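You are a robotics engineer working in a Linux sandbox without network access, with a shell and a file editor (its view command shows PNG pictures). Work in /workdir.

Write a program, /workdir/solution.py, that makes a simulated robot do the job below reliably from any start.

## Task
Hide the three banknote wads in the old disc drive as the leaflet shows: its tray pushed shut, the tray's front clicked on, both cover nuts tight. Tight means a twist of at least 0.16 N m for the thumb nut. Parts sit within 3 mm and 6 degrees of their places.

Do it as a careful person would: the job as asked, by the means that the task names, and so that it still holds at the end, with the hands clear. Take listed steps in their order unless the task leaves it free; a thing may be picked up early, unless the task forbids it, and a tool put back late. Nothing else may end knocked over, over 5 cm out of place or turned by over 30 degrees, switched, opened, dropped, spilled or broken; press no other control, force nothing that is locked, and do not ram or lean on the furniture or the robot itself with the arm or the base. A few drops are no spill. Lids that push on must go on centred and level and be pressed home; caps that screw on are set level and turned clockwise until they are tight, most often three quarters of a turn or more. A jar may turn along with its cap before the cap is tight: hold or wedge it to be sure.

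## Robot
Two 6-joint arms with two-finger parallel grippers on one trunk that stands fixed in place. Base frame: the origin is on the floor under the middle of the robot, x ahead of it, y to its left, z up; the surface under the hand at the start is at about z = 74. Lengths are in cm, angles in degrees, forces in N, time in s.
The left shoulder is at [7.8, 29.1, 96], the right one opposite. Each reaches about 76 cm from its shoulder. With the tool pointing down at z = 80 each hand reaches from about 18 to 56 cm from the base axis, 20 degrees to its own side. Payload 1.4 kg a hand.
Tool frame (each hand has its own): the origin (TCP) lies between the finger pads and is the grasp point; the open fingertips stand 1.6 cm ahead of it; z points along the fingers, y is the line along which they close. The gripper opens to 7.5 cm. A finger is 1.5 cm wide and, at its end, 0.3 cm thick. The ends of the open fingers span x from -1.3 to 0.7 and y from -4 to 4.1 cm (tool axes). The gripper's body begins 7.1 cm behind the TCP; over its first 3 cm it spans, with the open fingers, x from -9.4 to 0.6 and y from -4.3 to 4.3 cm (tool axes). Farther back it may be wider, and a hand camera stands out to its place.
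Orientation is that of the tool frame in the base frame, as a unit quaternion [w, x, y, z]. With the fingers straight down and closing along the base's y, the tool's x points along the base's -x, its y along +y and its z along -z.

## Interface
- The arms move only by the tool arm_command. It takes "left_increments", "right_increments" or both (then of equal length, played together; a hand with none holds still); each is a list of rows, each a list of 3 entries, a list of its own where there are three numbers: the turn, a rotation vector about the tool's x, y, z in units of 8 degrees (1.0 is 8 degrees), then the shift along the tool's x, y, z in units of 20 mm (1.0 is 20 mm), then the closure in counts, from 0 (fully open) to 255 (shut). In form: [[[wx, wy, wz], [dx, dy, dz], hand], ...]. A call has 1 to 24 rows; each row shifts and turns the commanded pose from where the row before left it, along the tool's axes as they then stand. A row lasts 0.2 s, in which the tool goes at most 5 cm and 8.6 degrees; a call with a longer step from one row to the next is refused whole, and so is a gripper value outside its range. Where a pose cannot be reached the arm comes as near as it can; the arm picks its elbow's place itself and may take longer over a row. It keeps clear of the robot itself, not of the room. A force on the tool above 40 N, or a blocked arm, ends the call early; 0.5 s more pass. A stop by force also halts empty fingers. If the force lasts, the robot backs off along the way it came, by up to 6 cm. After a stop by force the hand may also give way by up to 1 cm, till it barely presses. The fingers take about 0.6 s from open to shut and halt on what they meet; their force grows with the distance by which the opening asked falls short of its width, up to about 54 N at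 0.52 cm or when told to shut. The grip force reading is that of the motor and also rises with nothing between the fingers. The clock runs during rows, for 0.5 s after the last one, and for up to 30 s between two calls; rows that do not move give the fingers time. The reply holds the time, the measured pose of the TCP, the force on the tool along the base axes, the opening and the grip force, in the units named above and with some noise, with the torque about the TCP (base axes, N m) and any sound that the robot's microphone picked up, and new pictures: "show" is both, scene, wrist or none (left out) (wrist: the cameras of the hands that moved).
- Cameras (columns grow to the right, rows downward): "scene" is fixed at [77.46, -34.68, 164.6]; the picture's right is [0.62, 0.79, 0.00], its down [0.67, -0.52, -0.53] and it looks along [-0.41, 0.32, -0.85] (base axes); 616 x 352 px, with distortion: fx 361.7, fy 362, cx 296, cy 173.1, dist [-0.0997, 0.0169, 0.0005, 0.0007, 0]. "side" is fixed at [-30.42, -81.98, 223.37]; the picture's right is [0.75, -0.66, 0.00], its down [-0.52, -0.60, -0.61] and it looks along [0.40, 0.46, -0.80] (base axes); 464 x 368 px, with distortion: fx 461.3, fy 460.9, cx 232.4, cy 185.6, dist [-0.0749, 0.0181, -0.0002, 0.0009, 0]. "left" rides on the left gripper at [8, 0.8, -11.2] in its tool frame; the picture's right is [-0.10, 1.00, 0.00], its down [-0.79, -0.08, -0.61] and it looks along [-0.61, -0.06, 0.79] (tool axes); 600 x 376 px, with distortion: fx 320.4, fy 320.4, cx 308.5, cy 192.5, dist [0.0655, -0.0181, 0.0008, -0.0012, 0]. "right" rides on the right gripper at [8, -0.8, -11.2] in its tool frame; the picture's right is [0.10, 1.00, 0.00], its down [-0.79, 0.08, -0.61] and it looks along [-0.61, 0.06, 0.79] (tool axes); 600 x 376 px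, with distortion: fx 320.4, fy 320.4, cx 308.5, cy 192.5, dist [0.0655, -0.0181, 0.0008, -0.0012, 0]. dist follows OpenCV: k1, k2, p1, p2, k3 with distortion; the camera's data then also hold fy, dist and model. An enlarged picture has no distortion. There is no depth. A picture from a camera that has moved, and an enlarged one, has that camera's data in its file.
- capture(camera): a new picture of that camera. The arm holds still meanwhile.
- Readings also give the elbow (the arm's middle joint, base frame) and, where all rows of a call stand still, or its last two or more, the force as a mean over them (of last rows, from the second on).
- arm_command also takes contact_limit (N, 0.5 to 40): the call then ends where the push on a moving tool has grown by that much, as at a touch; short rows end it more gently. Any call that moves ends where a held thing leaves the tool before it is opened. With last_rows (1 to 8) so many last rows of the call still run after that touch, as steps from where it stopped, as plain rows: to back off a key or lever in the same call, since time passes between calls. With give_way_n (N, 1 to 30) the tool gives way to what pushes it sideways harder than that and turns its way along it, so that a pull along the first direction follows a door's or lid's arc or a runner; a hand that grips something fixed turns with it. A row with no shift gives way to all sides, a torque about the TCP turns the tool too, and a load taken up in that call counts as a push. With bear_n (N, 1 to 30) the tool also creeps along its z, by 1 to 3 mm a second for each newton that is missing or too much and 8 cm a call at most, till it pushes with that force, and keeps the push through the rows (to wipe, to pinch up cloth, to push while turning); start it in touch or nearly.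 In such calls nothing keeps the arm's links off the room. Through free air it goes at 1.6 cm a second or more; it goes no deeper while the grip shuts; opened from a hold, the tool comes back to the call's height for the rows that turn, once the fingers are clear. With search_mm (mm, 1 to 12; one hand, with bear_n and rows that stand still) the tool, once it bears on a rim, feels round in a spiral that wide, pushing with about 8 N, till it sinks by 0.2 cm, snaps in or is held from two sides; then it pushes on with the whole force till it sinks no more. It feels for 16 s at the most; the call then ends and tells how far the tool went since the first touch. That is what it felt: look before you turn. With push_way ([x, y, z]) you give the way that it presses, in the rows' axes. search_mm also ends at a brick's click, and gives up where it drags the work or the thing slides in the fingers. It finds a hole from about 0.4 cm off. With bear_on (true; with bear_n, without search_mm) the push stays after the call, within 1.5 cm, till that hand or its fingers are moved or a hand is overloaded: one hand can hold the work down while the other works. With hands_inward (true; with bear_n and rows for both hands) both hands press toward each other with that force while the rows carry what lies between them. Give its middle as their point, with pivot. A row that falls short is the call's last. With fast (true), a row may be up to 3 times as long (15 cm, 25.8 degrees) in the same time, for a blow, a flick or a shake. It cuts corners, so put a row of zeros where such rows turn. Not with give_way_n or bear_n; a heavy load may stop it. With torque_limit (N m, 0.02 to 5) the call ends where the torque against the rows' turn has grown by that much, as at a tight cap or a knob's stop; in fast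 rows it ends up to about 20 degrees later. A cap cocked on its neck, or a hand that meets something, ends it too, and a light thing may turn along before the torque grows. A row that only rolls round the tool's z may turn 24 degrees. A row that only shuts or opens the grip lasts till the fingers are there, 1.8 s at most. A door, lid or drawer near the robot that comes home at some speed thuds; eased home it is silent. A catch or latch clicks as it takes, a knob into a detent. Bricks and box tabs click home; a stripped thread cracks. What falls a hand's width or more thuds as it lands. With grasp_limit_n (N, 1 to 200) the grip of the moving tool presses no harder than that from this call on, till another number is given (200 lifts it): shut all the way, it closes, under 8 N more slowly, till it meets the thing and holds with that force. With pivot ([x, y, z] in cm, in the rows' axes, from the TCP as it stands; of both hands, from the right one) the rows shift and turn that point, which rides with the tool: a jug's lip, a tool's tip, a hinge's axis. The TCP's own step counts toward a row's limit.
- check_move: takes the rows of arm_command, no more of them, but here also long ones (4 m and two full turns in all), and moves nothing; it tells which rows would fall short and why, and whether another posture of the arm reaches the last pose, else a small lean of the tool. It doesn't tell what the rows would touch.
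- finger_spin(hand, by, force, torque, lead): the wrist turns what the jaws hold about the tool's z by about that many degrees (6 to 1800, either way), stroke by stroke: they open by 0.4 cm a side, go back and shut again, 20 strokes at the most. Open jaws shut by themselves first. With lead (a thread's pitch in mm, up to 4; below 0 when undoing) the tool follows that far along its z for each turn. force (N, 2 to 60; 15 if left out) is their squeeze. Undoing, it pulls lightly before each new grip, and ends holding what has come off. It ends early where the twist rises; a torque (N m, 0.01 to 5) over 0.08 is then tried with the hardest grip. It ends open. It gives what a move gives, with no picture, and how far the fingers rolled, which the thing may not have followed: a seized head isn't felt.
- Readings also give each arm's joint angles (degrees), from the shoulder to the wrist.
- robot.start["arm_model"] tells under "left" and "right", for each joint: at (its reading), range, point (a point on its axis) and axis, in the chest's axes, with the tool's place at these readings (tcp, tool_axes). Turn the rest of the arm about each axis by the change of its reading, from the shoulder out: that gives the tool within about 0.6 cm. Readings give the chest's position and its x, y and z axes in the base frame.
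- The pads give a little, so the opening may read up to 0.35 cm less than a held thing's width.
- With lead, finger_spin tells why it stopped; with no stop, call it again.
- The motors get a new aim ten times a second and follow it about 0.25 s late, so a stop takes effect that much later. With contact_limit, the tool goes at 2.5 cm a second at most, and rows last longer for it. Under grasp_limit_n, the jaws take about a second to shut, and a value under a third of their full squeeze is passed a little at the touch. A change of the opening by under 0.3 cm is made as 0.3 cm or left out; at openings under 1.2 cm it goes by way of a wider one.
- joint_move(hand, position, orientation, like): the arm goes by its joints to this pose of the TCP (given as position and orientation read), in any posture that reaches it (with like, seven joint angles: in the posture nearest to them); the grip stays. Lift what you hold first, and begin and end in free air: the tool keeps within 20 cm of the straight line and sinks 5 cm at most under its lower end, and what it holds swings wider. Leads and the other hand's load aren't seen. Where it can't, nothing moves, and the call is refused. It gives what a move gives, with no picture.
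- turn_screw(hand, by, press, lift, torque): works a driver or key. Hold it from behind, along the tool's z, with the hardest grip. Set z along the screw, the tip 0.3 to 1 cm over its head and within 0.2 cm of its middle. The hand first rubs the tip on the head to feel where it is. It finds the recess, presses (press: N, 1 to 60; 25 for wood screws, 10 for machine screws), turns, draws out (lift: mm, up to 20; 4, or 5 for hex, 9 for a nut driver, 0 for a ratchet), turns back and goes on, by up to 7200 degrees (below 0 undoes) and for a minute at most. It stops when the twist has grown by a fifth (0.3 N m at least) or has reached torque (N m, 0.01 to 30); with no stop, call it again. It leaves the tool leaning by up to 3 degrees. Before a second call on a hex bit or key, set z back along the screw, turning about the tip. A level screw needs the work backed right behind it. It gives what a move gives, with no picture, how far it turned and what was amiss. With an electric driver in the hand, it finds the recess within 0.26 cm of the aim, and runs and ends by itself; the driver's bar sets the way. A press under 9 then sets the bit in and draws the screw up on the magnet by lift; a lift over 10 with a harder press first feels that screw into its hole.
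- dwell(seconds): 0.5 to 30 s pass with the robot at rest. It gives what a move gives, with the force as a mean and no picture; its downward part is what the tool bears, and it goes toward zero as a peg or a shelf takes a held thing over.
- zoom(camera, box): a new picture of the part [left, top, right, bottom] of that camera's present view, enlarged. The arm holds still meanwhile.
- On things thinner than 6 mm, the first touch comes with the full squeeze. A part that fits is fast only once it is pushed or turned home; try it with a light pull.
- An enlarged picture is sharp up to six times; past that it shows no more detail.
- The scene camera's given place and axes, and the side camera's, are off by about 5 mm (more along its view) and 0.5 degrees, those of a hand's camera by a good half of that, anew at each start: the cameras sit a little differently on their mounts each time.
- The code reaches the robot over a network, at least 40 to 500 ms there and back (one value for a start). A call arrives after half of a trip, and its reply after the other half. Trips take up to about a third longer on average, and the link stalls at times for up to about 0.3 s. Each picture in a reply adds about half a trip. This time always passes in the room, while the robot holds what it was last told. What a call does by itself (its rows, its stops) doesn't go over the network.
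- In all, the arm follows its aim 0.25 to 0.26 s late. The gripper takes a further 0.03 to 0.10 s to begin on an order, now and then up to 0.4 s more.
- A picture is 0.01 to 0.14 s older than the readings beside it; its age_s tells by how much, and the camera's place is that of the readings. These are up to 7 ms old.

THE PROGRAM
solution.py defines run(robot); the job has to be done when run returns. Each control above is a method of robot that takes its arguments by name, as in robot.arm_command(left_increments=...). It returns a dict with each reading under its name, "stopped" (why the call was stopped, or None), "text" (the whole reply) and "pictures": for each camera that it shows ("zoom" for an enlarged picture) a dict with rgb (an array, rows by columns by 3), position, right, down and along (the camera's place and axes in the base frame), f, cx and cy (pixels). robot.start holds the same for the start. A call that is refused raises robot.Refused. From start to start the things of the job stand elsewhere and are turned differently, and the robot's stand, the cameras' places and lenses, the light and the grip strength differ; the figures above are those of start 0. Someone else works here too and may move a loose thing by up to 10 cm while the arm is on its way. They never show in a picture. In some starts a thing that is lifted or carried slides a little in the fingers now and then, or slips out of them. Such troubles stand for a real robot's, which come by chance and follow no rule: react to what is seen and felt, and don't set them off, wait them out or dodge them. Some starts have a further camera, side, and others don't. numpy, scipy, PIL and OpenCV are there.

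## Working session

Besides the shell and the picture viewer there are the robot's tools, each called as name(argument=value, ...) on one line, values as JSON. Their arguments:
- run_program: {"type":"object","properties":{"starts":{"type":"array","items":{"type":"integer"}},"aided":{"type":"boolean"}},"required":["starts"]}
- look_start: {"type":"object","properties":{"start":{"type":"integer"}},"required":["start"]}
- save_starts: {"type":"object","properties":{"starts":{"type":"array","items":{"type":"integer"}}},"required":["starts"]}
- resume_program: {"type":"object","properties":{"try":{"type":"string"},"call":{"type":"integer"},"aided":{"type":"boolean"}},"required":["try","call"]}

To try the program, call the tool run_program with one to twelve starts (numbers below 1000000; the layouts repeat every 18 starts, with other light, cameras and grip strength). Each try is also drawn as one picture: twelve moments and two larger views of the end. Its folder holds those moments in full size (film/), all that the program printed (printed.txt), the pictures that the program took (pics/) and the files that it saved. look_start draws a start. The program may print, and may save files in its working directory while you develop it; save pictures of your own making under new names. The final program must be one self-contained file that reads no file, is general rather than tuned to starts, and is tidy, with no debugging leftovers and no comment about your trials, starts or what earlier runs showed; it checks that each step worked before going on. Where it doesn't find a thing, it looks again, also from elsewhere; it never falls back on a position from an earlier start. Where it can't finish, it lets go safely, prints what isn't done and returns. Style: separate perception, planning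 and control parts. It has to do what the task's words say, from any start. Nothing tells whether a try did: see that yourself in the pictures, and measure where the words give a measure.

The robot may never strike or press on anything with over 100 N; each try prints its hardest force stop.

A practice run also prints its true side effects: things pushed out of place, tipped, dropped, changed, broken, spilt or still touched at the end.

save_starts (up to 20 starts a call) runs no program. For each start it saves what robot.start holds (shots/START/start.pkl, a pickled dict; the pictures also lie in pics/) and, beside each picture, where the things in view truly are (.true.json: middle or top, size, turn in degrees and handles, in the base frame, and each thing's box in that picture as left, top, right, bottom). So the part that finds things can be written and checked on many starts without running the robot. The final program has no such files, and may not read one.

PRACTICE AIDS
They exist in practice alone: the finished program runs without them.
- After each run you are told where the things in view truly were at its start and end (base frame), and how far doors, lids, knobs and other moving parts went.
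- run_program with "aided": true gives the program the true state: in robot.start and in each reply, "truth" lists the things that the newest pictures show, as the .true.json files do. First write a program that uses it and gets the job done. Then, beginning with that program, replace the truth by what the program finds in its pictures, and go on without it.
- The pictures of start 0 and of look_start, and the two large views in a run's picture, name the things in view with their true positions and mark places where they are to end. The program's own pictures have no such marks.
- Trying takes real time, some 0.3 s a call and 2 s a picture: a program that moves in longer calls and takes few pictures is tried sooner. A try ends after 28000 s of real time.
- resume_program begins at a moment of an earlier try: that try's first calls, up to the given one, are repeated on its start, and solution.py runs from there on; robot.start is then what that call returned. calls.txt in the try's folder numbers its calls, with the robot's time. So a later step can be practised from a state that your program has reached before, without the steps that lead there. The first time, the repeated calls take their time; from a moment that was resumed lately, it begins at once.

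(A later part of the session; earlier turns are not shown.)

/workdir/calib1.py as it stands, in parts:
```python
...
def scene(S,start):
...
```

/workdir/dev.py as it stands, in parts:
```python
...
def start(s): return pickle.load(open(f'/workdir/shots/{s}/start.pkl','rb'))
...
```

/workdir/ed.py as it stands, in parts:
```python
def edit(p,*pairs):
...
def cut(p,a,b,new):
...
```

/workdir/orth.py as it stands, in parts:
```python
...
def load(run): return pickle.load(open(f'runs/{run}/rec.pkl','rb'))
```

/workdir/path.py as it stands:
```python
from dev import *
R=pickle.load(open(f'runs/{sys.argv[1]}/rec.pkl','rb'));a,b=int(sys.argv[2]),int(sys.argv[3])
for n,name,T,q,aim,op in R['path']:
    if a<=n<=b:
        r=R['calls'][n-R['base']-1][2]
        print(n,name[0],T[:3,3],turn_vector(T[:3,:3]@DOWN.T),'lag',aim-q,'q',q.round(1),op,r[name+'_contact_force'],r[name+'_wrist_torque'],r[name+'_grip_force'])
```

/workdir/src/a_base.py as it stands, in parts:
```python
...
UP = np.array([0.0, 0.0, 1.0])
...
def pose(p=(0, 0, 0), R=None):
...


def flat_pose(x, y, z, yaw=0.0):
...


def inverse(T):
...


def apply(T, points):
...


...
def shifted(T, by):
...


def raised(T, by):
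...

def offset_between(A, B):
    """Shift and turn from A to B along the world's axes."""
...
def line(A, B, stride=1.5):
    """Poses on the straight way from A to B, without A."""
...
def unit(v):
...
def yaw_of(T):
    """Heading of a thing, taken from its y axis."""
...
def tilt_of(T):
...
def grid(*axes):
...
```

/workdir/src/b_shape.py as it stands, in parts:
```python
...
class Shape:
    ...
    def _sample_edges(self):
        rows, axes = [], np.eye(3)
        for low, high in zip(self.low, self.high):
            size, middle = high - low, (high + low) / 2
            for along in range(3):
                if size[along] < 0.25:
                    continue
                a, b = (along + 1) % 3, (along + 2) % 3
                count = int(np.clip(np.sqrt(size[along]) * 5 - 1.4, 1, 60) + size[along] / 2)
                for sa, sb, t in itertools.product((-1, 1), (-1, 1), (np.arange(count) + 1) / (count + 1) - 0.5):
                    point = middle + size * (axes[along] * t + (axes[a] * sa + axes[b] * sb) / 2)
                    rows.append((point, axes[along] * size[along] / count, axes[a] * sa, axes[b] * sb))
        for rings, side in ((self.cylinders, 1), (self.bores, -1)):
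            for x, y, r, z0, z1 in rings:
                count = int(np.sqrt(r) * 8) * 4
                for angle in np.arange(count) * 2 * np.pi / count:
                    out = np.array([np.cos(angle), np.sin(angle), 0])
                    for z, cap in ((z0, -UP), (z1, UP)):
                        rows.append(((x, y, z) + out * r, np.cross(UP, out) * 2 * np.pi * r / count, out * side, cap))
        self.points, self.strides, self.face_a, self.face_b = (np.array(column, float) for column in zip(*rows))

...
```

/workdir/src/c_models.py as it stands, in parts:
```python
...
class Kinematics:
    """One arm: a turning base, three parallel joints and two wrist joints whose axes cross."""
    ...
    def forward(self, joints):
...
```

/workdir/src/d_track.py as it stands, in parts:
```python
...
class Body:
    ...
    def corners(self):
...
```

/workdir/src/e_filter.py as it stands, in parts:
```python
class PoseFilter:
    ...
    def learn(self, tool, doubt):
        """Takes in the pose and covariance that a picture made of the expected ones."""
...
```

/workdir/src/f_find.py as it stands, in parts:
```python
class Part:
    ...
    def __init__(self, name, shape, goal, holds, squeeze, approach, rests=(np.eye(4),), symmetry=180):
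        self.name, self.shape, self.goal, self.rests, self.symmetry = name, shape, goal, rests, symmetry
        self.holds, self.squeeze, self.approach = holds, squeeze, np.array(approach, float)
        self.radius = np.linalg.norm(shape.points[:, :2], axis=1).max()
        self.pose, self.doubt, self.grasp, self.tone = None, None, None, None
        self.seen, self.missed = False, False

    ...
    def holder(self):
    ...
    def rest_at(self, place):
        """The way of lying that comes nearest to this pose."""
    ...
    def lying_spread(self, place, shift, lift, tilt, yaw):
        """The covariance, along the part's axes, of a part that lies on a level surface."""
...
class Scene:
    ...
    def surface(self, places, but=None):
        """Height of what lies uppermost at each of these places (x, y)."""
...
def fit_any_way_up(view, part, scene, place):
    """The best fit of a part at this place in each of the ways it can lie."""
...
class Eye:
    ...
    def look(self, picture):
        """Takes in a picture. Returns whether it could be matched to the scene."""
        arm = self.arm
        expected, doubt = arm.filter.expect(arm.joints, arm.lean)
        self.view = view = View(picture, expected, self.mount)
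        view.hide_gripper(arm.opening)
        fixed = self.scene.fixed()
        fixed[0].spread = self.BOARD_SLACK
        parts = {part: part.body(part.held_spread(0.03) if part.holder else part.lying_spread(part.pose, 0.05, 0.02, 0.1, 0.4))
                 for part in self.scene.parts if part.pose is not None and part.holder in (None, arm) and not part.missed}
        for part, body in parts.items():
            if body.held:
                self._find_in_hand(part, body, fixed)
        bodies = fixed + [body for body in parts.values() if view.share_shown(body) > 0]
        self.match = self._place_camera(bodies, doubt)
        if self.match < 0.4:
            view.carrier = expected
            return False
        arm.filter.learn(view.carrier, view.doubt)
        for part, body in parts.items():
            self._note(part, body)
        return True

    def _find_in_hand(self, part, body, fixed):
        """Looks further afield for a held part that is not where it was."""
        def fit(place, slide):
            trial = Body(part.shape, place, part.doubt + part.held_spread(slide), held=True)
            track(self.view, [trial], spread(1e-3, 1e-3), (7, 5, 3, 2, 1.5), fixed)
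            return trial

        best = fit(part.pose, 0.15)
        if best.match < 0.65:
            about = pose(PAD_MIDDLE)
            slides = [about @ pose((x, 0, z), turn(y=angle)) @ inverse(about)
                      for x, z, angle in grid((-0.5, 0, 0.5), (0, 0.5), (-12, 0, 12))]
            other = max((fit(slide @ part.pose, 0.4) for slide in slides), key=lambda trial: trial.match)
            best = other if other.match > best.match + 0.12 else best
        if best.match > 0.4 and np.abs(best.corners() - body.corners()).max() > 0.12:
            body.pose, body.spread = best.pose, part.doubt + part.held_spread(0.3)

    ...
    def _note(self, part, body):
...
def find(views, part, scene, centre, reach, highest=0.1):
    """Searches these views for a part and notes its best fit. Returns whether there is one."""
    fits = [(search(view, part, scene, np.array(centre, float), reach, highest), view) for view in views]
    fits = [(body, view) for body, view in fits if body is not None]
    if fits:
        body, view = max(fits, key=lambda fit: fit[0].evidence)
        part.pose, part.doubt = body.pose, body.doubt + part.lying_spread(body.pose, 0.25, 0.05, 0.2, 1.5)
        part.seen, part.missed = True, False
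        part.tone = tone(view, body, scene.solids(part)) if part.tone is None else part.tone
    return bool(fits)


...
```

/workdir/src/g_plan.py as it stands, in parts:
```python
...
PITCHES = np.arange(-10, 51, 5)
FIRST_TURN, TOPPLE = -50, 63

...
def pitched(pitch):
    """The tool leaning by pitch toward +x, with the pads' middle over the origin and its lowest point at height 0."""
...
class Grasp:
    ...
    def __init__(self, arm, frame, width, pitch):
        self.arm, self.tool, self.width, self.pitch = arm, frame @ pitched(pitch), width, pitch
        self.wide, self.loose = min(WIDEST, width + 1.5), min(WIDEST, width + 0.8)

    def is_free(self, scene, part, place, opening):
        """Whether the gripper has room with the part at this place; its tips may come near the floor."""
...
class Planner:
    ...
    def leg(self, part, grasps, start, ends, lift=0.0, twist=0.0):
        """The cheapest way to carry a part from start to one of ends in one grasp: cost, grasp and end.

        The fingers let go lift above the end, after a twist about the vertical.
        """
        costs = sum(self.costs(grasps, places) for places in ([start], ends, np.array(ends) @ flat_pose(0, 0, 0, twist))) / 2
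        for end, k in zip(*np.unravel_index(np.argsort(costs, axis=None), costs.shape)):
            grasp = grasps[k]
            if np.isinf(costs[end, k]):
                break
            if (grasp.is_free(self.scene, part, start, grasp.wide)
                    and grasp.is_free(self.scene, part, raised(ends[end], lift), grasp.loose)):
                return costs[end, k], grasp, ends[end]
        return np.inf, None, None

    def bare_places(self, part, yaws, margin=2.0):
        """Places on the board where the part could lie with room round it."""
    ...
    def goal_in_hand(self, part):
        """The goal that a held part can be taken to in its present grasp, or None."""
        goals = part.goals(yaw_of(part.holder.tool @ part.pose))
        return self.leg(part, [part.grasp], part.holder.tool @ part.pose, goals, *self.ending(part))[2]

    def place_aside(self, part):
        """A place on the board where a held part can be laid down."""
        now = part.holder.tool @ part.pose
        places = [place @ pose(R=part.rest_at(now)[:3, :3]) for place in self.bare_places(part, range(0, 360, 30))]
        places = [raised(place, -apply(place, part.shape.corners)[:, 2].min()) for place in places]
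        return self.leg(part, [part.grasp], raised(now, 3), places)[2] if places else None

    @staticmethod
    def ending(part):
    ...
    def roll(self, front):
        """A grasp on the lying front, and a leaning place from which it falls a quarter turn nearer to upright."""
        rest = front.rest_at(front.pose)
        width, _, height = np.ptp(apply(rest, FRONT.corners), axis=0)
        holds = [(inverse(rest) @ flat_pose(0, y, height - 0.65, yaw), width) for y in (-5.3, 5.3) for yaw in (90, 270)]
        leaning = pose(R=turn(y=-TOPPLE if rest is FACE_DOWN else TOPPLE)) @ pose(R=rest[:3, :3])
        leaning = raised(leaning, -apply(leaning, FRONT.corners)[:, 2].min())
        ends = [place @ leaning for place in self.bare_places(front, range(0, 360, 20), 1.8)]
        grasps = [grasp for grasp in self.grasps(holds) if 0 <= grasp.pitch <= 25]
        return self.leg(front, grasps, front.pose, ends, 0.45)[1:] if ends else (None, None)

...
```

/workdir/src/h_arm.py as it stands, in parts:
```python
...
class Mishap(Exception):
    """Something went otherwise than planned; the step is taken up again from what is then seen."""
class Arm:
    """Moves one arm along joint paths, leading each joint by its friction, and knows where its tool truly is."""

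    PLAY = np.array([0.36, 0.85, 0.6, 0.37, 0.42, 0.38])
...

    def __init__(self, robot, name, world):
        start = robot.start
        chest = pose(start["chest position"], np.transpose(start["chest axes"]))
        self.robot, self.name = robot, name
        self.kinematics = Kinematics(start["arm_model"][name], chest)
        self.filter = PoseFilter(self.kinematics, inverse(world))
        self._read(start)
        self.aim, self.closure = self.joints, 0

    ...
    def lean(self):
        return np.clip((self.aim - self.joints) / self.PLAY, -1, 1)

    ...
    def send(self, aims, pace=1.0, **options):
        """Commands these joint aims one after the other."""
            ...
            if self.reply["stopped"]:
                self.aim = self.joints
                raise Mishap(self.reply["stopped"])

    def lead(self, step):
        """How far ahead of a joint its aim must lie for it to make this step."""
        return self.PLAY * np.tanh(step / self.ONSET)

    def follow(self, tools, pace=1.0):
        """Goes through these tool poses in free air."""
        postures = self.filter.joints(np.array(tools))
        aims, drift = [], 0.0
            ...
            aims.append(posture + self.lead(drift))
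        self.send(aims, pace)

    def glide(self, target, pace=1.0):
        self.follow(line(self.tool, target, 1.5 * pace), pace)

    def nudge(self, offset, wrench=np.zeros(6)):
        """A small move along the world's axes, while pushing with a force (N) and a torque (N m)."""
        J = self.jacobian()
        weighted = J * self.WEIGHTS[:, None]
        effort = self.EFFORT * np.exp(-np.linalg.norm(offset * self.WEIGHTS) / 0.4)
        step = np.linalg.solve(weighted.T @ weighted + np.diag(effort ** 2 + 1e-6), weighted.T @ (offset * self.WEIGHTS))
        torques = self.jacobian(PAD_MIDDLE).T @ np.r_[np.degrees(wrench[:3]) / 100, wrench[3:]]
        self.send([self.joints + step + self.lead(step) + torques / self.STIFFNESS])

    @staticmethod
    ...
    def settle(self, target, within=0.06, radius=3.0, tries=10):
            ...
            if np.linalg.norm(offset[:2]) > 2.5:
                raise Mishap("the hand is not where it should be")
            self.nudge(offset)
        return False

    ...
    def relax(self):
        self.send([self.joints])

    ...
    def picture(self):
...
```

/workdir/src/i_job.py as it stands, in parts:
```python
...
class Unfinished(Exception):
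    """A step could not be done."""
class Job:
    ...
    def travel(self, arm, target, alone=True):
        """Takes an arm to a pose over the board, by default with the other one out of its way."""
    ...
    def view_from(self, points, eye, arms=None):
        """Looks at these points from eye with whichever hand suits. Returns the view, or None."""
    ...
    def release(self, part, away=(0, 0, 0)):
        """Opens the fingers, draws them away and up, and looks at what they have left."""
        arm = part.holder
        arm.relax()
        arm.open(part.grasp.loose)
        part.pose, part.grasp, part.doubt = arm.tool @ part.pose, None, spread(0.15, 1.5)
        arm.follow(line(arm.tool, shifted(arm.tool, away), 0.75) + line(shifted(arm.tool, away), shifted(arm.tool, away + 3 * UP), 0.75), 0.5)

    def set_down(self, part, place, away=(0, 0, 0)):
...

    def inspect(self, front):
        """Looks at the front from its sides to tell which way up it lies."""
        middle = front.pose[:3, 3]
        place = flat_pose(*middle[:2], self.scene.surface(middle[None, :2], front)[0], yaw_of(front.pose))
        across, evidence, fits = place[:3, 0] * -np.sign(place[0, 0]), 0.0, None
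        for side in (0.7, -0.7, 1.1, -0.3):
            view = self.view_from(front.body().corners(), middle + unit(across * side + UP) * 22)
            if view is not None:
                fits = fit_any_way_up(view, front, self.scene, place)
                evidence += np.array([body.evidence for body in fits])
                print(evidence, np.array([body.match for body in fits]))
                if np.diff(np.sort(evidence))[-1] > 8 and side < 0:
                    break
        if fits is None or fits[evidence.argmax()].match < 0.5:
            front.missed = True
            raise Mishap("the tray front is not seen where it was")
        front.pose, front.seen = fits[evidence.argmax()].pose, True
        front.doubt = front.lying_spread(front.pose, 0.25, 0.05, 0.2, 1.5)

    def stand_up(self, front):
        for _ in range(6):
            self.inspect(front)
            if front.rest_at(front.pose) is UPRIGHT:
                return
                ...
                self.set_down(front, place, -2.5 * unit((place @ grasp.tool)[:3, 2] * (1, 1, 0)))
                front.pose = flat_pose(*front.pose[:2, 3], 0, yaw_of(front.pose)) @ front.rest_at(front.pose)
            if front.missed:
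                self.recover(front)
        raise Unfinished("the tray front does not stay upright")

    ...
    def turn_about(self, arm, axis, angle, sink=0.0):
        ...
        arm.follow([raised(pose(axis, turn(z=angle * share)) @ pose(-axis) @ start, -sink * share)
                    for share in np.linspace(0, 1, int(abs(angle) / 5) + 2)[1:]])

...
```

```bash
cd /workdir && export OMP_NUM_THREADS=1 && python3 path.py 016_start12 425 440 | cut -c1-220; python3 path.py 016_start12 680 698 | cut -c1-220
```

```text
426 r [-14.58  -0.05   4.26] [-0.1   0.94 90.33] lag [-0.61  0.61  0.7  -1.07  0.26 -0.47] q [ 49.7  32.1 108.7  40.9  89.4 -37.5] 7.45 [0.3, 2.1, 0.3] [-0.02, 0.03, -0.06] 0.1
428 r [-14.74  -0.09   4.16] [-0.01  0.98 90.44] lag [-0.63  0.7   0.32 -0.78  0.26 -0.48] q [ 49.7  32.  109.1  40.6  89.4 -37.5] 2.82 [-0.4, 0.2, -0.3] [0.0, -0.01, -0.03] 0.0
429 r [-14.43  -0.04   4.13] [-0.01  0.58 89.95] lag [-0.6   0.79 -0.38 -0.96  0.46 -0.33] q [ 49.4  32.2 108.8  40.3  89.4 -37.4] 2.82 [-2.0, -1.6, 0.0] [-0.03, 0.03, -0.01] 0.0
430 r [-14.42  -0.06   4.14] [-0.14  0.61 89.95] lag [-0.54  0.39 -0.04 -0.88  0.32 -0.48] q [ 49.4  32.2 108.8  40.4  89.5 -37.4] 2.82 [-1.1, -0.8, -0.9] [0.02, 0.02, 0.01] 0.2
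431 r [-14.47  -0.     4.14] [-0.16  0.62 90.11] lag [-0.68  0.28 -0.02 -0.88  0.08 -0.47] q [ 49.5  32.2 108.8  40.4  89.5 -37.4] 2.82 [-0.6, -0.5, -0.1] [-0.01, 0.0, -0.02] 0.0
432 r [-14.43   0.04   4.11] [-0.03  0.38 90.19] lag [-0.65  0.07 -0.06 -0.6   0.21 -0.3 ] q [ 49.5  32.1 108.9  40.1  89.4 -37.5] 2.82 [-0.6, -0.2, 0.2] [0.0, 0.01, 0.04] 0.1
433 r [-14.41   0.02   4.12] [-0.02  0.37 90.11] lag [-0.59  0.28 -0.14 -0.65  0.42 -0.09] q [ 49.4  32.1 108.9  40.1  89.4 -37.5] 2.82 [1.8, 1.2, -1.3] [0.01, 0.07, 0.0] 0.0
434 r [-14.42   0.08   4.1 ] [-0.15  0.23 90.19] lag [-0.73  0.47 -0.19 -0.49  0.3  -0.26] q [ 49.6  32.1 108.9  39.9  89.6 -37.4] 2.82 [-0.5, 0.0, 0.6] [0.01, 0.03, 0.03] 0.0
435 r [-14.39   0.04   4.11] [-0.17  0.24 90.19] lag [-0.66  0.34 -0.19 -0.49  0.11 -0.25] q [ 49.5  32.1 108.9  39.9  89.6 -37.5] 2.82 [-0.9, -0.1, 0.2] [0.02, 0.03, 0.01] 0.1
436 r [-14.4    0.03   4.1 ] [-0.03  0.35 90.11] lag [-0.58  0.44 -0.13 -0.64  0.17 -0.12] q [ 49.4  32.2 108.9  40.1  89.4 -37.5] 2.82 [-0.3, -1.0, 0.5] [0.01, -0.04, 0.02] 0.1
437 r [-14.39   0.03   4.11] [-0.16  0.25 90.19] lag [-0.63  0.14 -0.2  -0.5   0.28 -0.17] q [ 49.5  32.1 108.9  40.   89.6 -37.5] 2.82 [0.1, -0.3, 0.5] [0.04, 0.01, -0.01] 0.1
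438 r [-14.32   0.01   4.13] [-0.17  0.23 90.02] lag [-0.51  0.51 -0.13 -0.59  0.06 -0.1 ] q [ 49.4  32.1 108.9  40.   89.6 -37.5] 2.82 [0.1, 1.4, 0.3] [-0.04, 0.02, 0.0] 0.0
439 r [-14.68  -0.09   2.73] [-0.17  0.6  90.43] lag [-0.52  1.27  0.03 -0.8  -0.32 -0.22] q [ 49.8  33.8 110.2  37.4  89.5 -37.5] 2.82 [1.2, 0.8, 0.8] [-0.05, -0.01, -0.01] 0.2
680 l [-17.23  36.4   25.09] [ 0.31  0.41 -0.13] lag [-0.43 -0.82  0.3   0.27  0.14  0.38] q [  1.5 -10.4 108.9  76.2  89.8   3.4] 7.51 [0.5, -0.3, -0.8] [-0.01, 0.0, -0.01] 0.1
681 r [-15.24  -0.13   7.99] [ 0.08  1.54 90.61] lag [-0.46  0.6  -0.26 -0.84  0.1  -0.89] q [ 50.3  27.2 106.6  48.5  89.2 -37.2] 7.51 [0.4, 0.0, 0.0] [-0.01, 0.04, -0.01] 0.0
683 r [-14.99  -0.04   4.25] [ 0.06  0.76 90.42] lag [-0.91  0.97  0.09 -0.67  0.22 -0.8 ] q [ 50.2  31.5 109.6  40.4  89.1 -37.2] 7.51 [-0.4, 1.6, 0.7] [-0.04, 0.02, 0.02] 0.0
685 r [-15.17  -0.06   4.1 ] [ 0.21  0.81 90.63] lag [-0.92  0.97 -0.39 -0.31  0.23 -0.81] q [ 50.2  31.5 110.1  40.   89.1 -37.2] 2.72 [-0.2, 1.5, 0.3] [-0.01, -0.03, 0.0] 0.1
686 r [-14.81  -0.01   4.06] [-0.04  0.31 90.31] lag [-0.99  1.04 -1.05 -0.38  0.46 -0.79] q [ 49.9  31.7 109.8  39.7  89.4 -37.2] 2.72 [-1.0, -1.8, -0.1] [0.0, 0.02, -0.01] 0.0
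687 r [-14.8    0.     4.06] [ 0.09  0.17 90.31] lag [-0.88  1.07 -1.05 -0.26  0.45 -0.7 ] q [ 49.9  31.6 109.9  39.5  89.3 -37.2] 2.72 [-1.4, -0.7, -0.4] [-0.02, 0.02, -0.01] 0.0
688 r [-14.78   0.03   4.06] [-0.04  0.17 90.31] lag [-0.94  0.97 -0.9  -0.22  0.44 -0.76] q [ 49.9  31.7 109.8  39.6  89.4 -37.2] 2.72 [-1.2, -0.6, 0.3] [0.0, 0.06, 0.01] 0.0
689 r [-14.79   0.04   4.06] [-0.05  0.17 90.31] lag [-0.96  0.97 -0.9  -0.22  0.33 -0.77] q [ 49.9  31.7 109.8  39.6  89.4 -37.1] 2.72 [-0.3, -0.2, 0.1] [-0.01, 0.03, -0.01] 0.1
690 r [-14.79   0.04   4.06] [-0.05  0.17 90.31] lag [-0.96  0.98 -0.9  -0.21  0.29 -0.77] q [ 49.9  31.7 109.8  39.6  89.4 -37.1] 2.72 [-0.5, 0.2, 0.9] [-0.01, 0.02, 0.01] 0.1
691 r [-14.77   0.04   4.06] [-0.06  0.17 90.31] lag [-0.94  0.97 -0.88 -0.21  0.28 -0.76] q [ 49.9  31.7 109.8  39.6  89.4 -37.1] 2.72 [-0.8, -1.4, 0.8] [0.03, 0.06, 0.02] 0.0
692 r [-14.78   0.04   4.06] [-0.06  0.17 90.31] lag [-0.94  0.96 -0.88 -0.22  0.28 -0.76] q [ 49.9  31.7 109.8  39.6  89.4 -37.1] 2.72 [-1.5, -1.1, 0.1] [0.01, 0.04, -0.01] 0.1
693 r [-14.78   0.04   4.06] [-0.06  0.17 90.31] lag [-0.94  0.96 -0.88 -0.22  0.28 -0.76] q [ 49.9  31.7 109.8  39.6  89.4 -37.1] 2.72 [-1.5, -0.2, -0.2] [-0.04, 0.05, -0.01] 0.0
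694 r [-14.77   0.04   4.06] [-0.06  0.17 90.31] lag [-0.93  0.95 -0.86 -0.23  0.28 -0.75] q [ 49.9  31.7 109.8  39.6  89.4 -37.2] 2.72 [-0.9, -0.8, 1.3] [0.02, 0.04, -0.01] 0.1
695 r [-14.77   0.04   4.06] [-0.05  0.17 90.31] lag [-0.93  0.95 -0.86 -0.24  0.29 -0.74] q [ 49.9  31.7 109.8  39.6  89.4 -37.2] 2.72 [-0.3, -0.8, -0.8] [0.0, 0.03, -0.03] 0.1
696 r [-14.89  -0.07   2.52] [ 0.04  0.72 90.38] lag [-0.7   0.87 -0.05 -0.6  -0.   -0.66] q [ 49.9  33.9 110.5  37.1  89.3 -37.2] 2.72 [0.2, 0.0, 1.2] [-0.01, 0.01, -0.03] 0.1
698 r [-15.19   0.07  11.15] [ 0.04  0.46 90.7 ] lag [-0.34 -0.29 -0.98  0.43  0.02 -0.38] q [ 50.4  23.5 103.8  54.1  89.3 -37.1] 2.72 [-0.6, -0.6, -1.4] [0.02, -0.04, 0.03] 0.0
```

```bash
cd /workdir && export OMP_NUM_THREADS=1 && cat > an_drift.py <<'E'
from orth import *
import matplotlib;matplotlib.use('Agg');import matplotlib.pyplot as plt
runs=sys.argv[1:]
fig,ax=plt.subplots(2*len(runs),2,figsize=(18,5*len(runs)),squeeze=False)
for r,run in enumerate(runs):
  R=load(run);st=R['start'] if 'arm_model' in R['start'] else list(R['check'].values())[0]['start']
  for c,name in enumerate(('left','right')):
    K=Kinematics(st['arm_model'][name],pose(st['chest position'],np.transpose(st['chest axes'])))
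    P=[p for p in R['path'] if p[1]==name];N=[];E=[]
    for a,b in zip(P,P[1:]):
        step=b[3]-a[3];lag=b[4]-b[3]
        e=lag-Arm.PLAY*np.tanh(step/.15)
        E.append(offset_between(K.forward(b[3]),K.forward(b[3]+e)));N.append(b[0])
    E=np.array(E)
    from scipy.ndimage import median_filter
    if len(E)<2: continue
    for k in range(3):
        ax[2*r,c].plot(N,median_filter(E[:,k],9),'.-',label='xyz'[k]);ax[2*r+1,c].plot(N,median_filter(E[:,3+k],9),'.-')
    ax[2*r,c].set_title(run+name);ax[2*r,c].legend();ax[2*r,c].grid();ax[2*r+1,c].grid()
plt.tight_layout();plt.savefig('v/a.png',dpi=80)
E
python3 an_drift.py 016_start12 016_start0
```

```text
Traceback (most recent call last):
  File "/workdir/an_drift.py", line 2, in <module>
    import matplotlib;matplotlib.use('Agg');import matplotlib.pyplot as plt
    ^^^^^^^^^^^^^^^^^
ModuleNotFoundError: No module named 'matplotlib'
```

View /workdir/v/a.png

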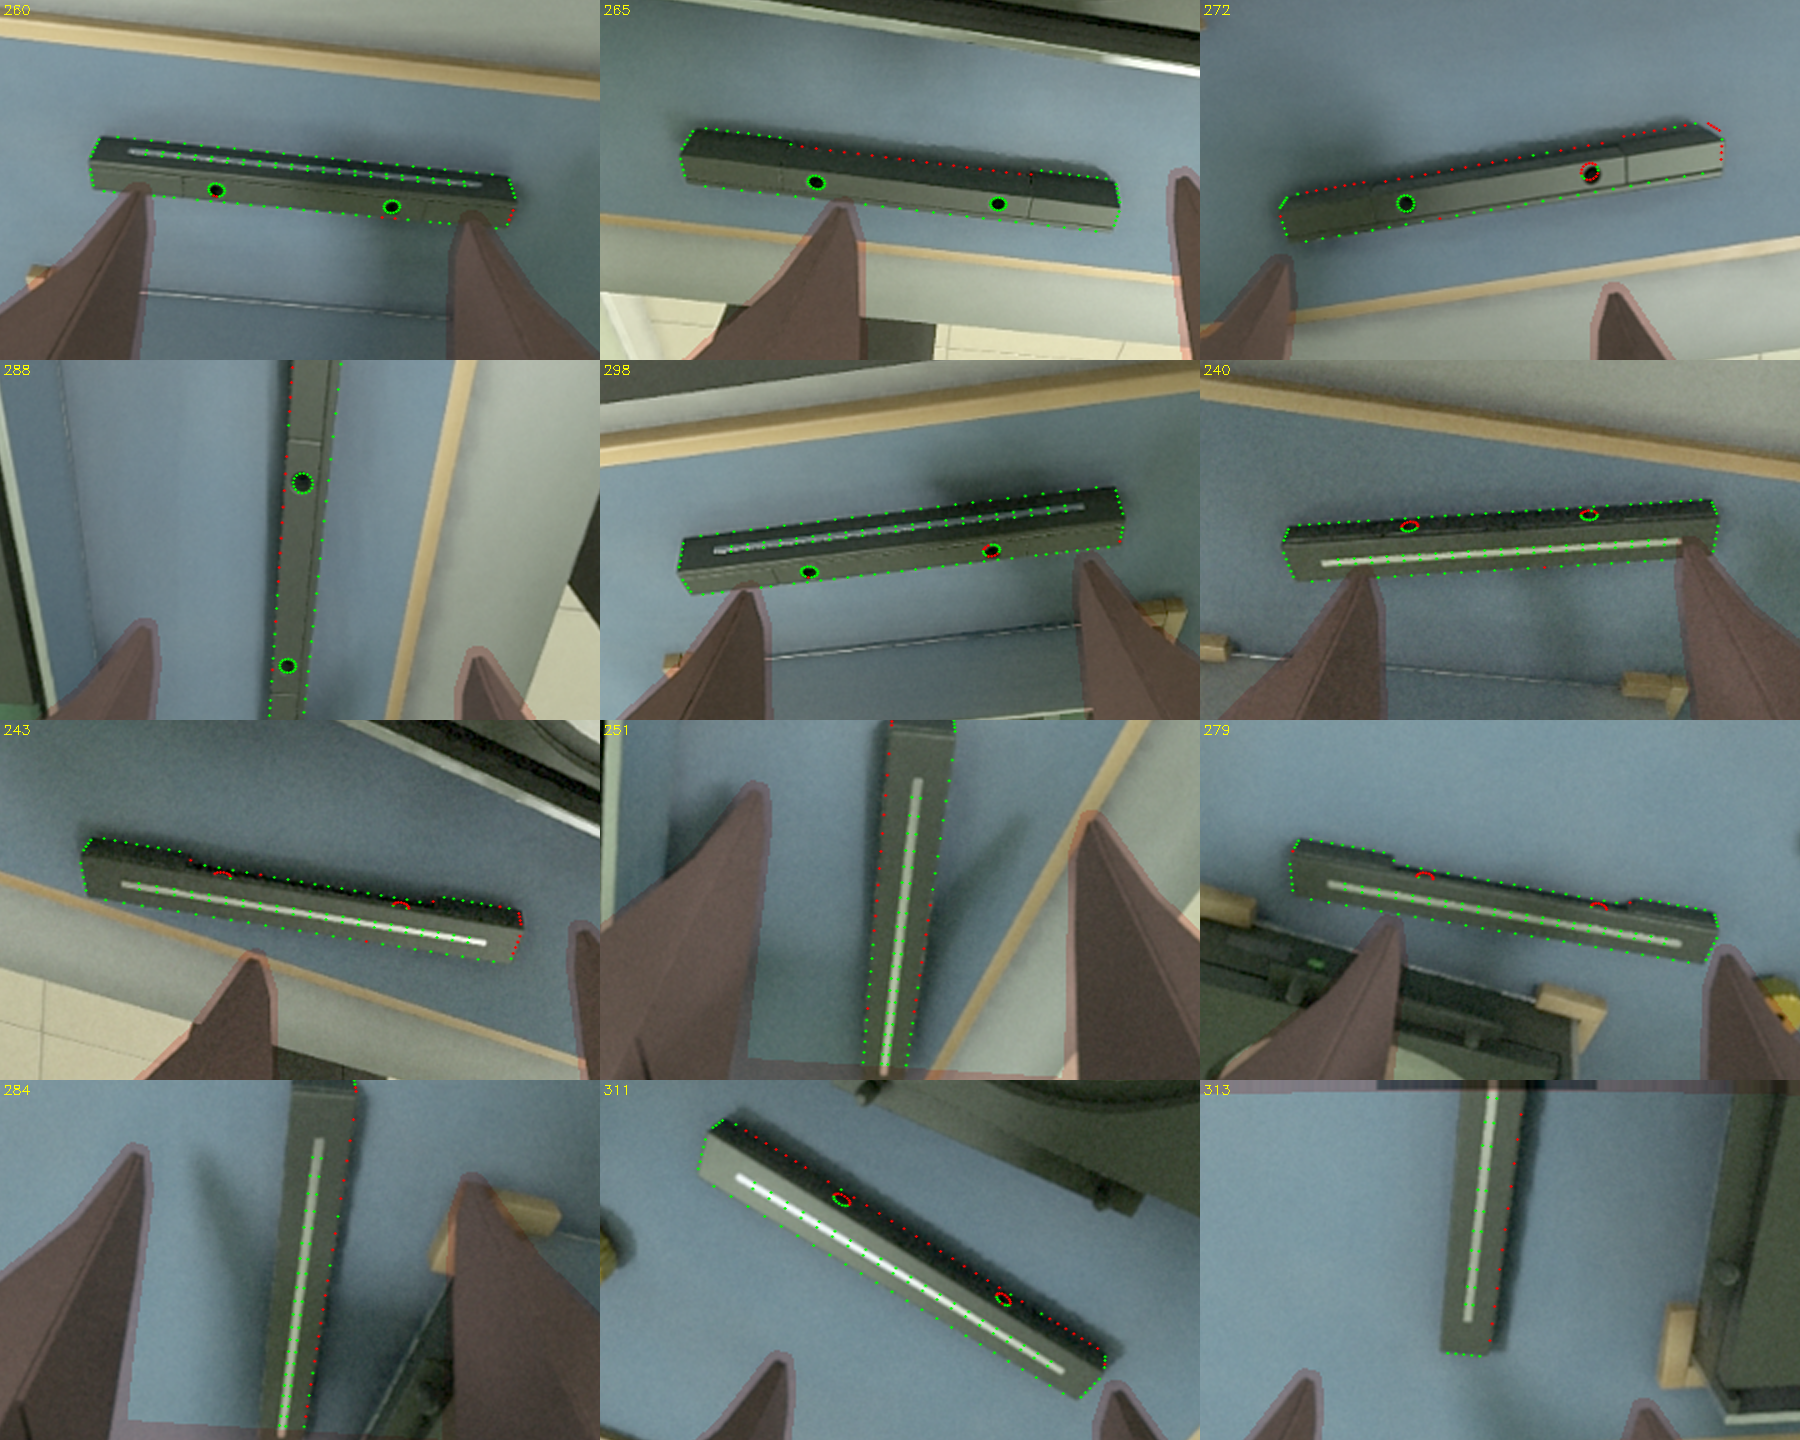

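```bash
cd /workdir && export OMP_NUM_THREADS=1 && cat > an_drift.py <<'E'
from orth import *
for run in sys.argv[1:]:
  R=load(run);st=R['start'] if 'arm_model' in R['start'] else list(R['check'].values())[0]['start']
  for c,name in enumerate(('left','right')):
    K=Kinematics(st['arm_model'][name],pose(st['chest position'],np.transpose(st['chest axes'])))
    P=[p for p in R['path'] if p[1]==name];N=[];E=[]
    for a,b in zip(P,P[1:]):
        step=b[3]-a[3];lag=b[4]-b[3]
        e=lag-Arm.PLAY*np.tanh(step/.15)
        E.append(offset_between(K.forward(b[3]),K.forward(b[3]+e)));N.append(b[0])
    E=np.array(E);print(run,name)
    for k in range(0,len(E),25): print(N[k],N[min(k+24,len(N)-1)],np.median(E[k:k+25],0))
E
python3 an_drift.py 016_start12 016_start0
```

```text
016_start12 left
5 72 [-0.01  0.04  0.05 -0.04 -0.12  0.05]
73 282 [-0.01  0.22 -0.08  0.06  0.01 -0.06]
285 460 [ 0.17  0.07  0.18 -0.24 -0.51 -0.05]
463 680 [ 0.16 -0.03  0.14 -0.29 -0.45  0.04]
016_start12 right
6 38 [ 0.07 -0.02 -0.08  0.07  0.08  0.02]
97 129 [ 0.14 -0.05  0.37 -0.03 -0.42 -0.08]
130 158 [ 0.08  0.18  0.03  0.19 -0.02  0.09]
159 183 [ 0.14  0.58 -0.14  1.1  -0.2  -0.14]
184 214 [ 0.23  0.16  0.02  0.24 -0.49  0.02]
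215 248 [ 0.3  -0.12  0.15  0.02 -0.43 -0.14]
250 322 [ 0.17  0.05 -0.02  0.2  -0.28 -0.21]
324 391 [ 0.3   0.14 -0.03  0.28 -0.45 -0.14]
393 442 [ 0.39 -0.07 -0.18  0.17 -0.31 -0.31]
443 492 [ 0.42 -0.04 -0.27  0.08 -0.23 -0.37]
494 542 [ 0.47 -0.04 -0.23 -0.05 -0.56 -0.2 ]
544 593 [ 0.46 -0.14 -0.24 -0.1  -0.36 -0.04]
595 644 [ 0.51 -0.14 -0.17  0.2  -0.38 -0.13]
646 688 [ 0.57 -0.1  -0.17 -0.04 -0.48 -0.09]
689 701 [ 0.75 -0.12 -0.26 -0.06 -0.3  -0.18]
016_start0 left
6 38 [ 0.21 -0.07  0.15 -0.35 -0.5   0.05]
39 65 [ 0.22 -0.07  0.69 -0.51 -0.54  0.18]
66 99 [ 0.12 -0.03  0.16 -0.01 -0.27  0.  ]
100 245 [-0.02 -0.01 -0.02 -0.06 -0.17 -0.14]
016_start0 right
5 141 [ 0.06  0.12  0.65  0.37 -0.22  0.  ]
142 171 [-0.2   0.1  -0.11  0.3   0.2  -0.14]
172 196 [-0.15  0.68 -0.04  1.37  0.09 -0.23]
197 229 [ 0.03  0.04  0.14  0.26 -0.15 -0.08]
230 270 [-0.07  0.11 -0.01 -0.04 -0.    0.09]
271 305 [-0.08  0.13 -0.02  0.1  -0.14  0.12]
306 326 [ 0.06 -0.04 -0.06  0.05  0.11 -0.17]
```

```bash
cd /workdir && export OMP_NUM_THREADS=1 && python3 - <<'E'
from ed import *
edit('src/b_shape.py',
("""                count = int(np.sqrt(r) * 8) * 4
""","""                count = int(np.sqrt(r) * 8) * 4
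                stride = max(0.2, 2 * np.pi * r / count)
"""),
("np.cross(UP, out) * 2 * np.pi * r / count,","np.cross(UP, out) * stride,"))
edit('src/h_arm.py',
("""    \"\"\"Moves one arm along joint paths, leading each joint by its friction, and knows where its tool truly is.\"\"\"
""","""    \"\"\"Moves one arm along joint paths and knows where its tool truly is.

    Each joint's aim leads by the joint's friction, and by a bias that is learnt in free air and takes up a load.
    \"\"\"
"""),
("self.aim, self.closure = self.joints, 0","self.aim, self.bias, self.closure = self.joints, np.zeros(6), 0"),
("np.clip((self.aim - self.joints) / self.PLAY, -1, 1)","np.clip((self.aim - self.bias - self.joints) / self.PLAY, -1, 1)"),
("""                self.aim = self.joints
""","""                self.aim, self.bias = self.joints, np.zeros(6)
"""),
("""        return self.PLAY * np.tanh(step / self.ONSET)

    def follow(self, tools, pace=1.0):
        \"\"\"Goes through these tool poses in free air.\"\"\"
""","""        return self.bias + self.PLAY * np.tanh(step / self.ONSET)

    def _adapt(self, wanted):
        self.bias = self.bias + 0.25 * np.clip(wanted - self.joints, -1, 1)

    def follow(self, tools, pace=1.0, free=True):
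        \"\"\"Goes through these tool poses; free tells that nothing is touched at their end.\"\"\"
"""),
("""        self.send(aims, pace)

    def glide(self, target, pace=1.0):
        self.follow(line(self.tool, target, 1.5 * pace), pace)

    def nudge(self, offset, wrench=np.zeros(6)):
        \"\"\"A small move along the world's axes, while pushing with a force (N) and a torque (N m).\"\"\"
""","""        self.send(aims, pace)
        if free:
            self._adapt(postures[-1])

    def glide(self, target, pace=1.0):
        self.follow(line(self.tool, target, 1.5 * pace), pace)

    def nudge(self, offset, wrench=np.zeros(6)):
        \"\"\"A small move along the world's axes with a force (N) and a torque (N m). Returns the posture meant.\"\"\"
"""),
("""        self.send([self.joints + step + self.lead(step) + torques / self.STIFFNESS])
""","""        wanted = self.joints + step
        self.send([wanted + self.lead(step) + torques / self.STIFFNESS])
        return wanted
"""),
("""                raise Mishap("the hand is not where it should be")
            self.nudge(offset)
""","""                raise Mishap("the hand is not where it should be")
            self._adapt(self.nudge(offset))
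"""),
("self.send([self.joints])","self.send([self.joints + self.bias])"))
edit('src/f_find.py',
("""        if self.match < 0.4:
            view.carrier = expected
            return False
        arm.filter.learn(view.carrier, view.doubt)
        for part, body in parts.items():
            self._note(part, body)
        return True
""","""        if self.match >= 0.4:
            arm.filter.learn(view.carrier, view.doubt)
        else:
            view.carrier = expected
        for part, body in parts.items():
            if self.match >= 0.4 or body.held:
                self._note(part, body)
        return self.match >= 0.4 or sum(body.seen for body in bodies if not body.held) < 50
"""),
("Takes in a picture. Returns whether it could be matched to the scene.","Takes in a picture. Returns False if it shows the scene otherwise than expected."),
("""        best = fit(part.pose, 0.15)
""","""        best = fit(part.pose, 0.15)
        body.match, body.seen = best.match, best.seen
"""))
edit('src/g_plan.py',
("self.arm, self.tool, self.width, self.pitch = arm, frame @ pitched(pitch), width, pitch","self.arm, self.frame, self.width, self.pitch = arm, frame, width, pitch\n        self.tool = frame @ pitched(pitch)"),
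("""        now = part.holder.tool @ part.pose
        places = [place @ pose(R=part.rest_at(now)[:3, :3]) for place in self.bare_places(part, range(0, 360, 30))]
        places = [raised(place, -apply(place, part.shape.corners)[:, 2].min()) for place in places]
        return self.leg(part, [part.grasp], raised(now, 3), places)[2] if places else None
""","""        rest = pose(R=part.rest_at(inverse(part.grasp.frame))[:3, :3])
        rest = raised(rest, -apply(rest, part.shape.corners)[:, 2].min())
        places = [place @ rest for place in self.bare_places(part, range(0, 360, 30))]
        return self.leg(part, [part.grasp], None, places)[2] if places else None
"""),
("""        goals = part.goals(yaw_of(part.holder.tool @ part.pose))
        return self.leg(part, [part.grasp], part.holder.tool @ part.pose, goals, *self.ending(part))[2]
""","""        if tilt_of(part.grasp.frame) > 45:
            return None
        goals = part.goals(yaw_of(part.holder.tool @ part.pose))
        return self.leg(part, [part.grasp], None, goals, *self.ending(part))[2]
"""),
("""        The fingers let go lift above the end, after a twist about the vertical.
        \"\"\"
        costs = sum(self.costs(grasps, places) for places in ([start], ends, np.array(ends) @ flat_pose(0, 0, 0, twist))) / 2
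""","""        The fingers let go lift above the end, after a twist about the vertical. A held part needs no start.
        \"\"\"
        stations = [ends, np.array(ends) @ flat_pose(0, 0, 0, twist)] + [[start]] * (start is not None)
        costs = sum(self.costs(grasps, places) for places in stations) / 2
"""),
("if (grasp.is_free(self.scene, part, start, grasp.wide)\n","if ((start is None or grasp.is_free(self.scene, part, start, grasp.wide))\n"),
("height - 0.65, yaw)","height - 0.42, yaw)"),
("FIRST_TURN, TOPPLE = -50, 63","FIRST_TURN, TOPPLE = -50, 64"),
("ends, 0.45)[1:]","ends, 0.35)[1:]"))
edit('src/i_job.py',
("""        arm.follow(line(arm.tool, shifted(arm.tool, away), 0.75) + line(shifted(arm.tool, away), shifted(arm.tool, away + 3 * UP), 0.75), 0.5)
""","""        if np.any(away):
            self.look(arm)
            arm.follow(line(arm.tool, shifted(arm.tool, np.add(away, -0.1 * UP)), 0.4), 0.5, free=False)
            self.look(arm)
        arm.glide(raised(arm.tool, 3), 0.5)
"""),
("""        arm = part.holder
        self.travel(arm, raised(place, 2) @ inverse(part.pose))
""","""        arm = part.holder
        if place is None:
            raise Unfinished(f"there is no place to lay the {part.name} down")
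        self.travel(arm, raised(place, 2) @ inverse(part.pose))
"""),
("for share in np.linspace(0, 1, int(abs(angle) / 5) + 2)[1:]])","for share in np.linspace(0, 1, int(abs(angle) / 5) + 2)[1:]], free=False)"))
cut('src/i_job.py','    def inspect(self, front):','    def stand_up',
'''    def inspect(self, front):
        """Looks at the front from its sides to tell which way up it lies."""
        middle = front.pose[:3, 3]
        place = flat_pose(*middle[:2], self.scene.surface(middle[None, :2], front)[0], yaw_of(front.pose))
        across, fits = place[:3, 0] * -np.sign(place[0, 0]), []
        for side in (0.8, -0.8, 1.2, -1.2):
            view = self.view_from(front.body().corners(), middle + unit(across * side + UP) * 22)
            if view is not None:
                fits.append(fit_any_way_up(view, front, self.scene, place))
                evidence = np.sum([[body.evidence for body in row] for row in fits], axis=0)
                print(evidence, np.array([body.match for body in fits[-1]]))
                if np.diff(np.sort(evidence))[-1] > 10 and len(fits) > 1:
                    break
        best = max((row[evidence.argmax()] for row in fits), key=lambda body: body.evidence, default=None)
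        if best is None or best.match < 0.55:
            front.missed = True
            raise Mishap("the tray front is not seen where it was")
        front.pose, front.seen, front.inspected = best.pose, True, True
        front.doubt = front.lying_spread(front.pose, 0.25, 0.05, 0.2, 1.5)

''')
edit('src/i_job.py',("""            self.inspect(front)
            if front.rest_at""","""            if not front.inspected:
                self.inspect(front)
            if front.rest_at"""),
("""@ front.rest_at(front.pose)
""","""@ front.rest_at(front.pose)
                front.inspected = False
"""))
edit('src/f_find.py',("self.seen, self.missed = False, False","self.seen, self.missed, self.inspected = False, False, False"),
("part.seen, part.missed = True, False\n        part.tone","part.seen, part.missed, part.inspected = True, False, False\n        part.tone"))
E
python3 t_front.py | cut -c1-140; ./mk.sh 'SKIP=(1,2,3,5)'
```

```text
260 [48.  8.  1. 12.  9. 23. 21. 29.] [0.87 0.55 0.46 0.56 0.54 0.71 0.73 0.7 ] [-14.18  -0.07   0.77] -180.0
265 [ 22.   6.  -7. -13.  19.   2.  -5.  18.] [0.74 0.5  0.39 0.34 0.66 0.47 0.41 0.68] [-14.09  -0.05   0.76] 179.9
269 [54. 10. -5.  8.  2. 21. 25. 31.] [0.91 0.57 0.41 0.52 0.48 0.73 0.76 0.71] [-14.21  -0.08   0.77] -179.9
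272 [ 2. 11. -8. -9.  6. -7.  8.  0.] [0.47 0.58 0.38 0.37 0.51 0.39 0.55 0.45] [-14.08   0.     0.76] -179.2
288 [12.  8. -7. -7. 11. 11.  8.  9.] [0.62 0.57 0.37 0.37 0.63 0.63 0.56 0.58] [-14.16  -0.04   0.76] 179.9
292 [55. 10.  2. 14. 13. 24. 23. 34.] [0.9  0.58 0.46 0.56 0.56 0.7  0.73 0.73] [-14.3   -0.06   0.76] -179.7
295 [ 23.   1.  -9. -14.  18.  -0. -10.  14.] [0.73 0.46 0.37 0.33 0.64 0.45 0.37 0.63] [-14.13  -0.01   0.77] 179.9
298 [53.  9. -3. 10.  3. 23. 24. 30.] [0.9  0.56 0.42 0.53 0.48 0.74 0.76 0.71] [-14.33  -0.07   0.77] -179.6
302 [ 1. 14. -9. -5.  7. -6.  7.  3.] [0.47 0.62 0.37 0.4  0.52 0.39 0.54 0.49] [-14.04  -0.03   0.76] -179.0
304 [12.  5. -9. -9. 10.  8.  5.  9.] [0.63 0.53 0.35 0.35 0.62 0.59 0.52 0.58] [-14.15  -0.06   0.76] 179.9
240 [ 2. 14. 52. 32. 25. 17. -3. 22.] [0.48 0.57 0.9  0.74 0.74 0.61 0.43 0.73] [-14.64   1.81   0.61] 12.3
243 [-11.   8.  40.  35.  13.  12.   5.  -1.] [0.36 0.54 0.8  0.74 0.57 0.58 0.51 0.44] [-14.6    1.85   0.61] 12.4
249 [10.  6. 35. 35. 12. 18.  6. 10.] [0.66 0.58 0.94 0.94 0.77 0.9  0.58 0.65] [-14.58   1.7    0.6 ] 12.4
251 [-0. -2. 19. 19. -5. -1. -2.  0.] [0.45 0.42 0.66 0.66 0.37 0.43 0.43 0.45] [-14.55   1.71   0.6 ] 12.3
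256 [ 3.  0. 26. 26.  7.  9. -1.  4.] [0.52 0.46 0.89 0.89 0.68 0.76 0.43 0.53] [-14.55   1.71   0.6 ] 12.4
276 [ -3. -16.  30.  23.   7.  10. -11.  -2.] [0.4  0.32 0.7  0.65 0.53 0.56 0.35 0.43] [ -3.05 -14.36   0.61] -80.8
279 [ 5. 16. 52. 41. 11. 22. 18. 10.] [0.49 0.66 0.9  0.79 0.55 0.69 0.68 0.53] [ -3.02 -14.43   0.6 ] -80.8
282 [-0. -4. 18. 18. 10.  8. -4.  1.] [0.45 0.39 0.7  0.7  0.72 0.6  0.39 0.46] [ -3.08 -14.38   0.6 ] -80.8
284 [-1. -4. 16. 16. -3.  2. -6. -1.] [0.43 0.39 0.68 0.68 0.41 0.48 0.36 0.44] [ -3.09 -14.38   0.6 ] -80.8
288 [  0. -10.  11.  11.   2.  -2. -13.  -1.] [0.46 0.29 0.64 0.64 0.52 0.41 0.24 0.44] [ -3.1 -14.4   0.6] -80.9
308 [ 6. 16. 50. 35.  1. 17. 14. 20.] [0.5  0.66 0.89 0.75 0.46 0.65 0.63 0.62] [ -0.89 -16.3    0.6 ] -99.5
311 [-14.  -2.  23.  19.  -0.   2. -10.  10.] [0.29 0.44 0.64 0.61 0.45 0.47 0.37 0.57] [ -0.88 -16.24   0.61] -99.6
313 [ 1.  2.  8.  8. -2.  5.  0.  3.] [0.46 0.49 0.65 0.65 0.41 0.66 0.46 0.51] [ -0.87 -16.24   0.6 ] -99.7
315 [-2. -3.  9.  9. -2. -0. -7. -1.] [0.41 0.39 0.65 0.65 0.4  0.44 0.31 0.42] [ -0.89 -16.25   0.6 ] -99.6
1963 solution.py
```

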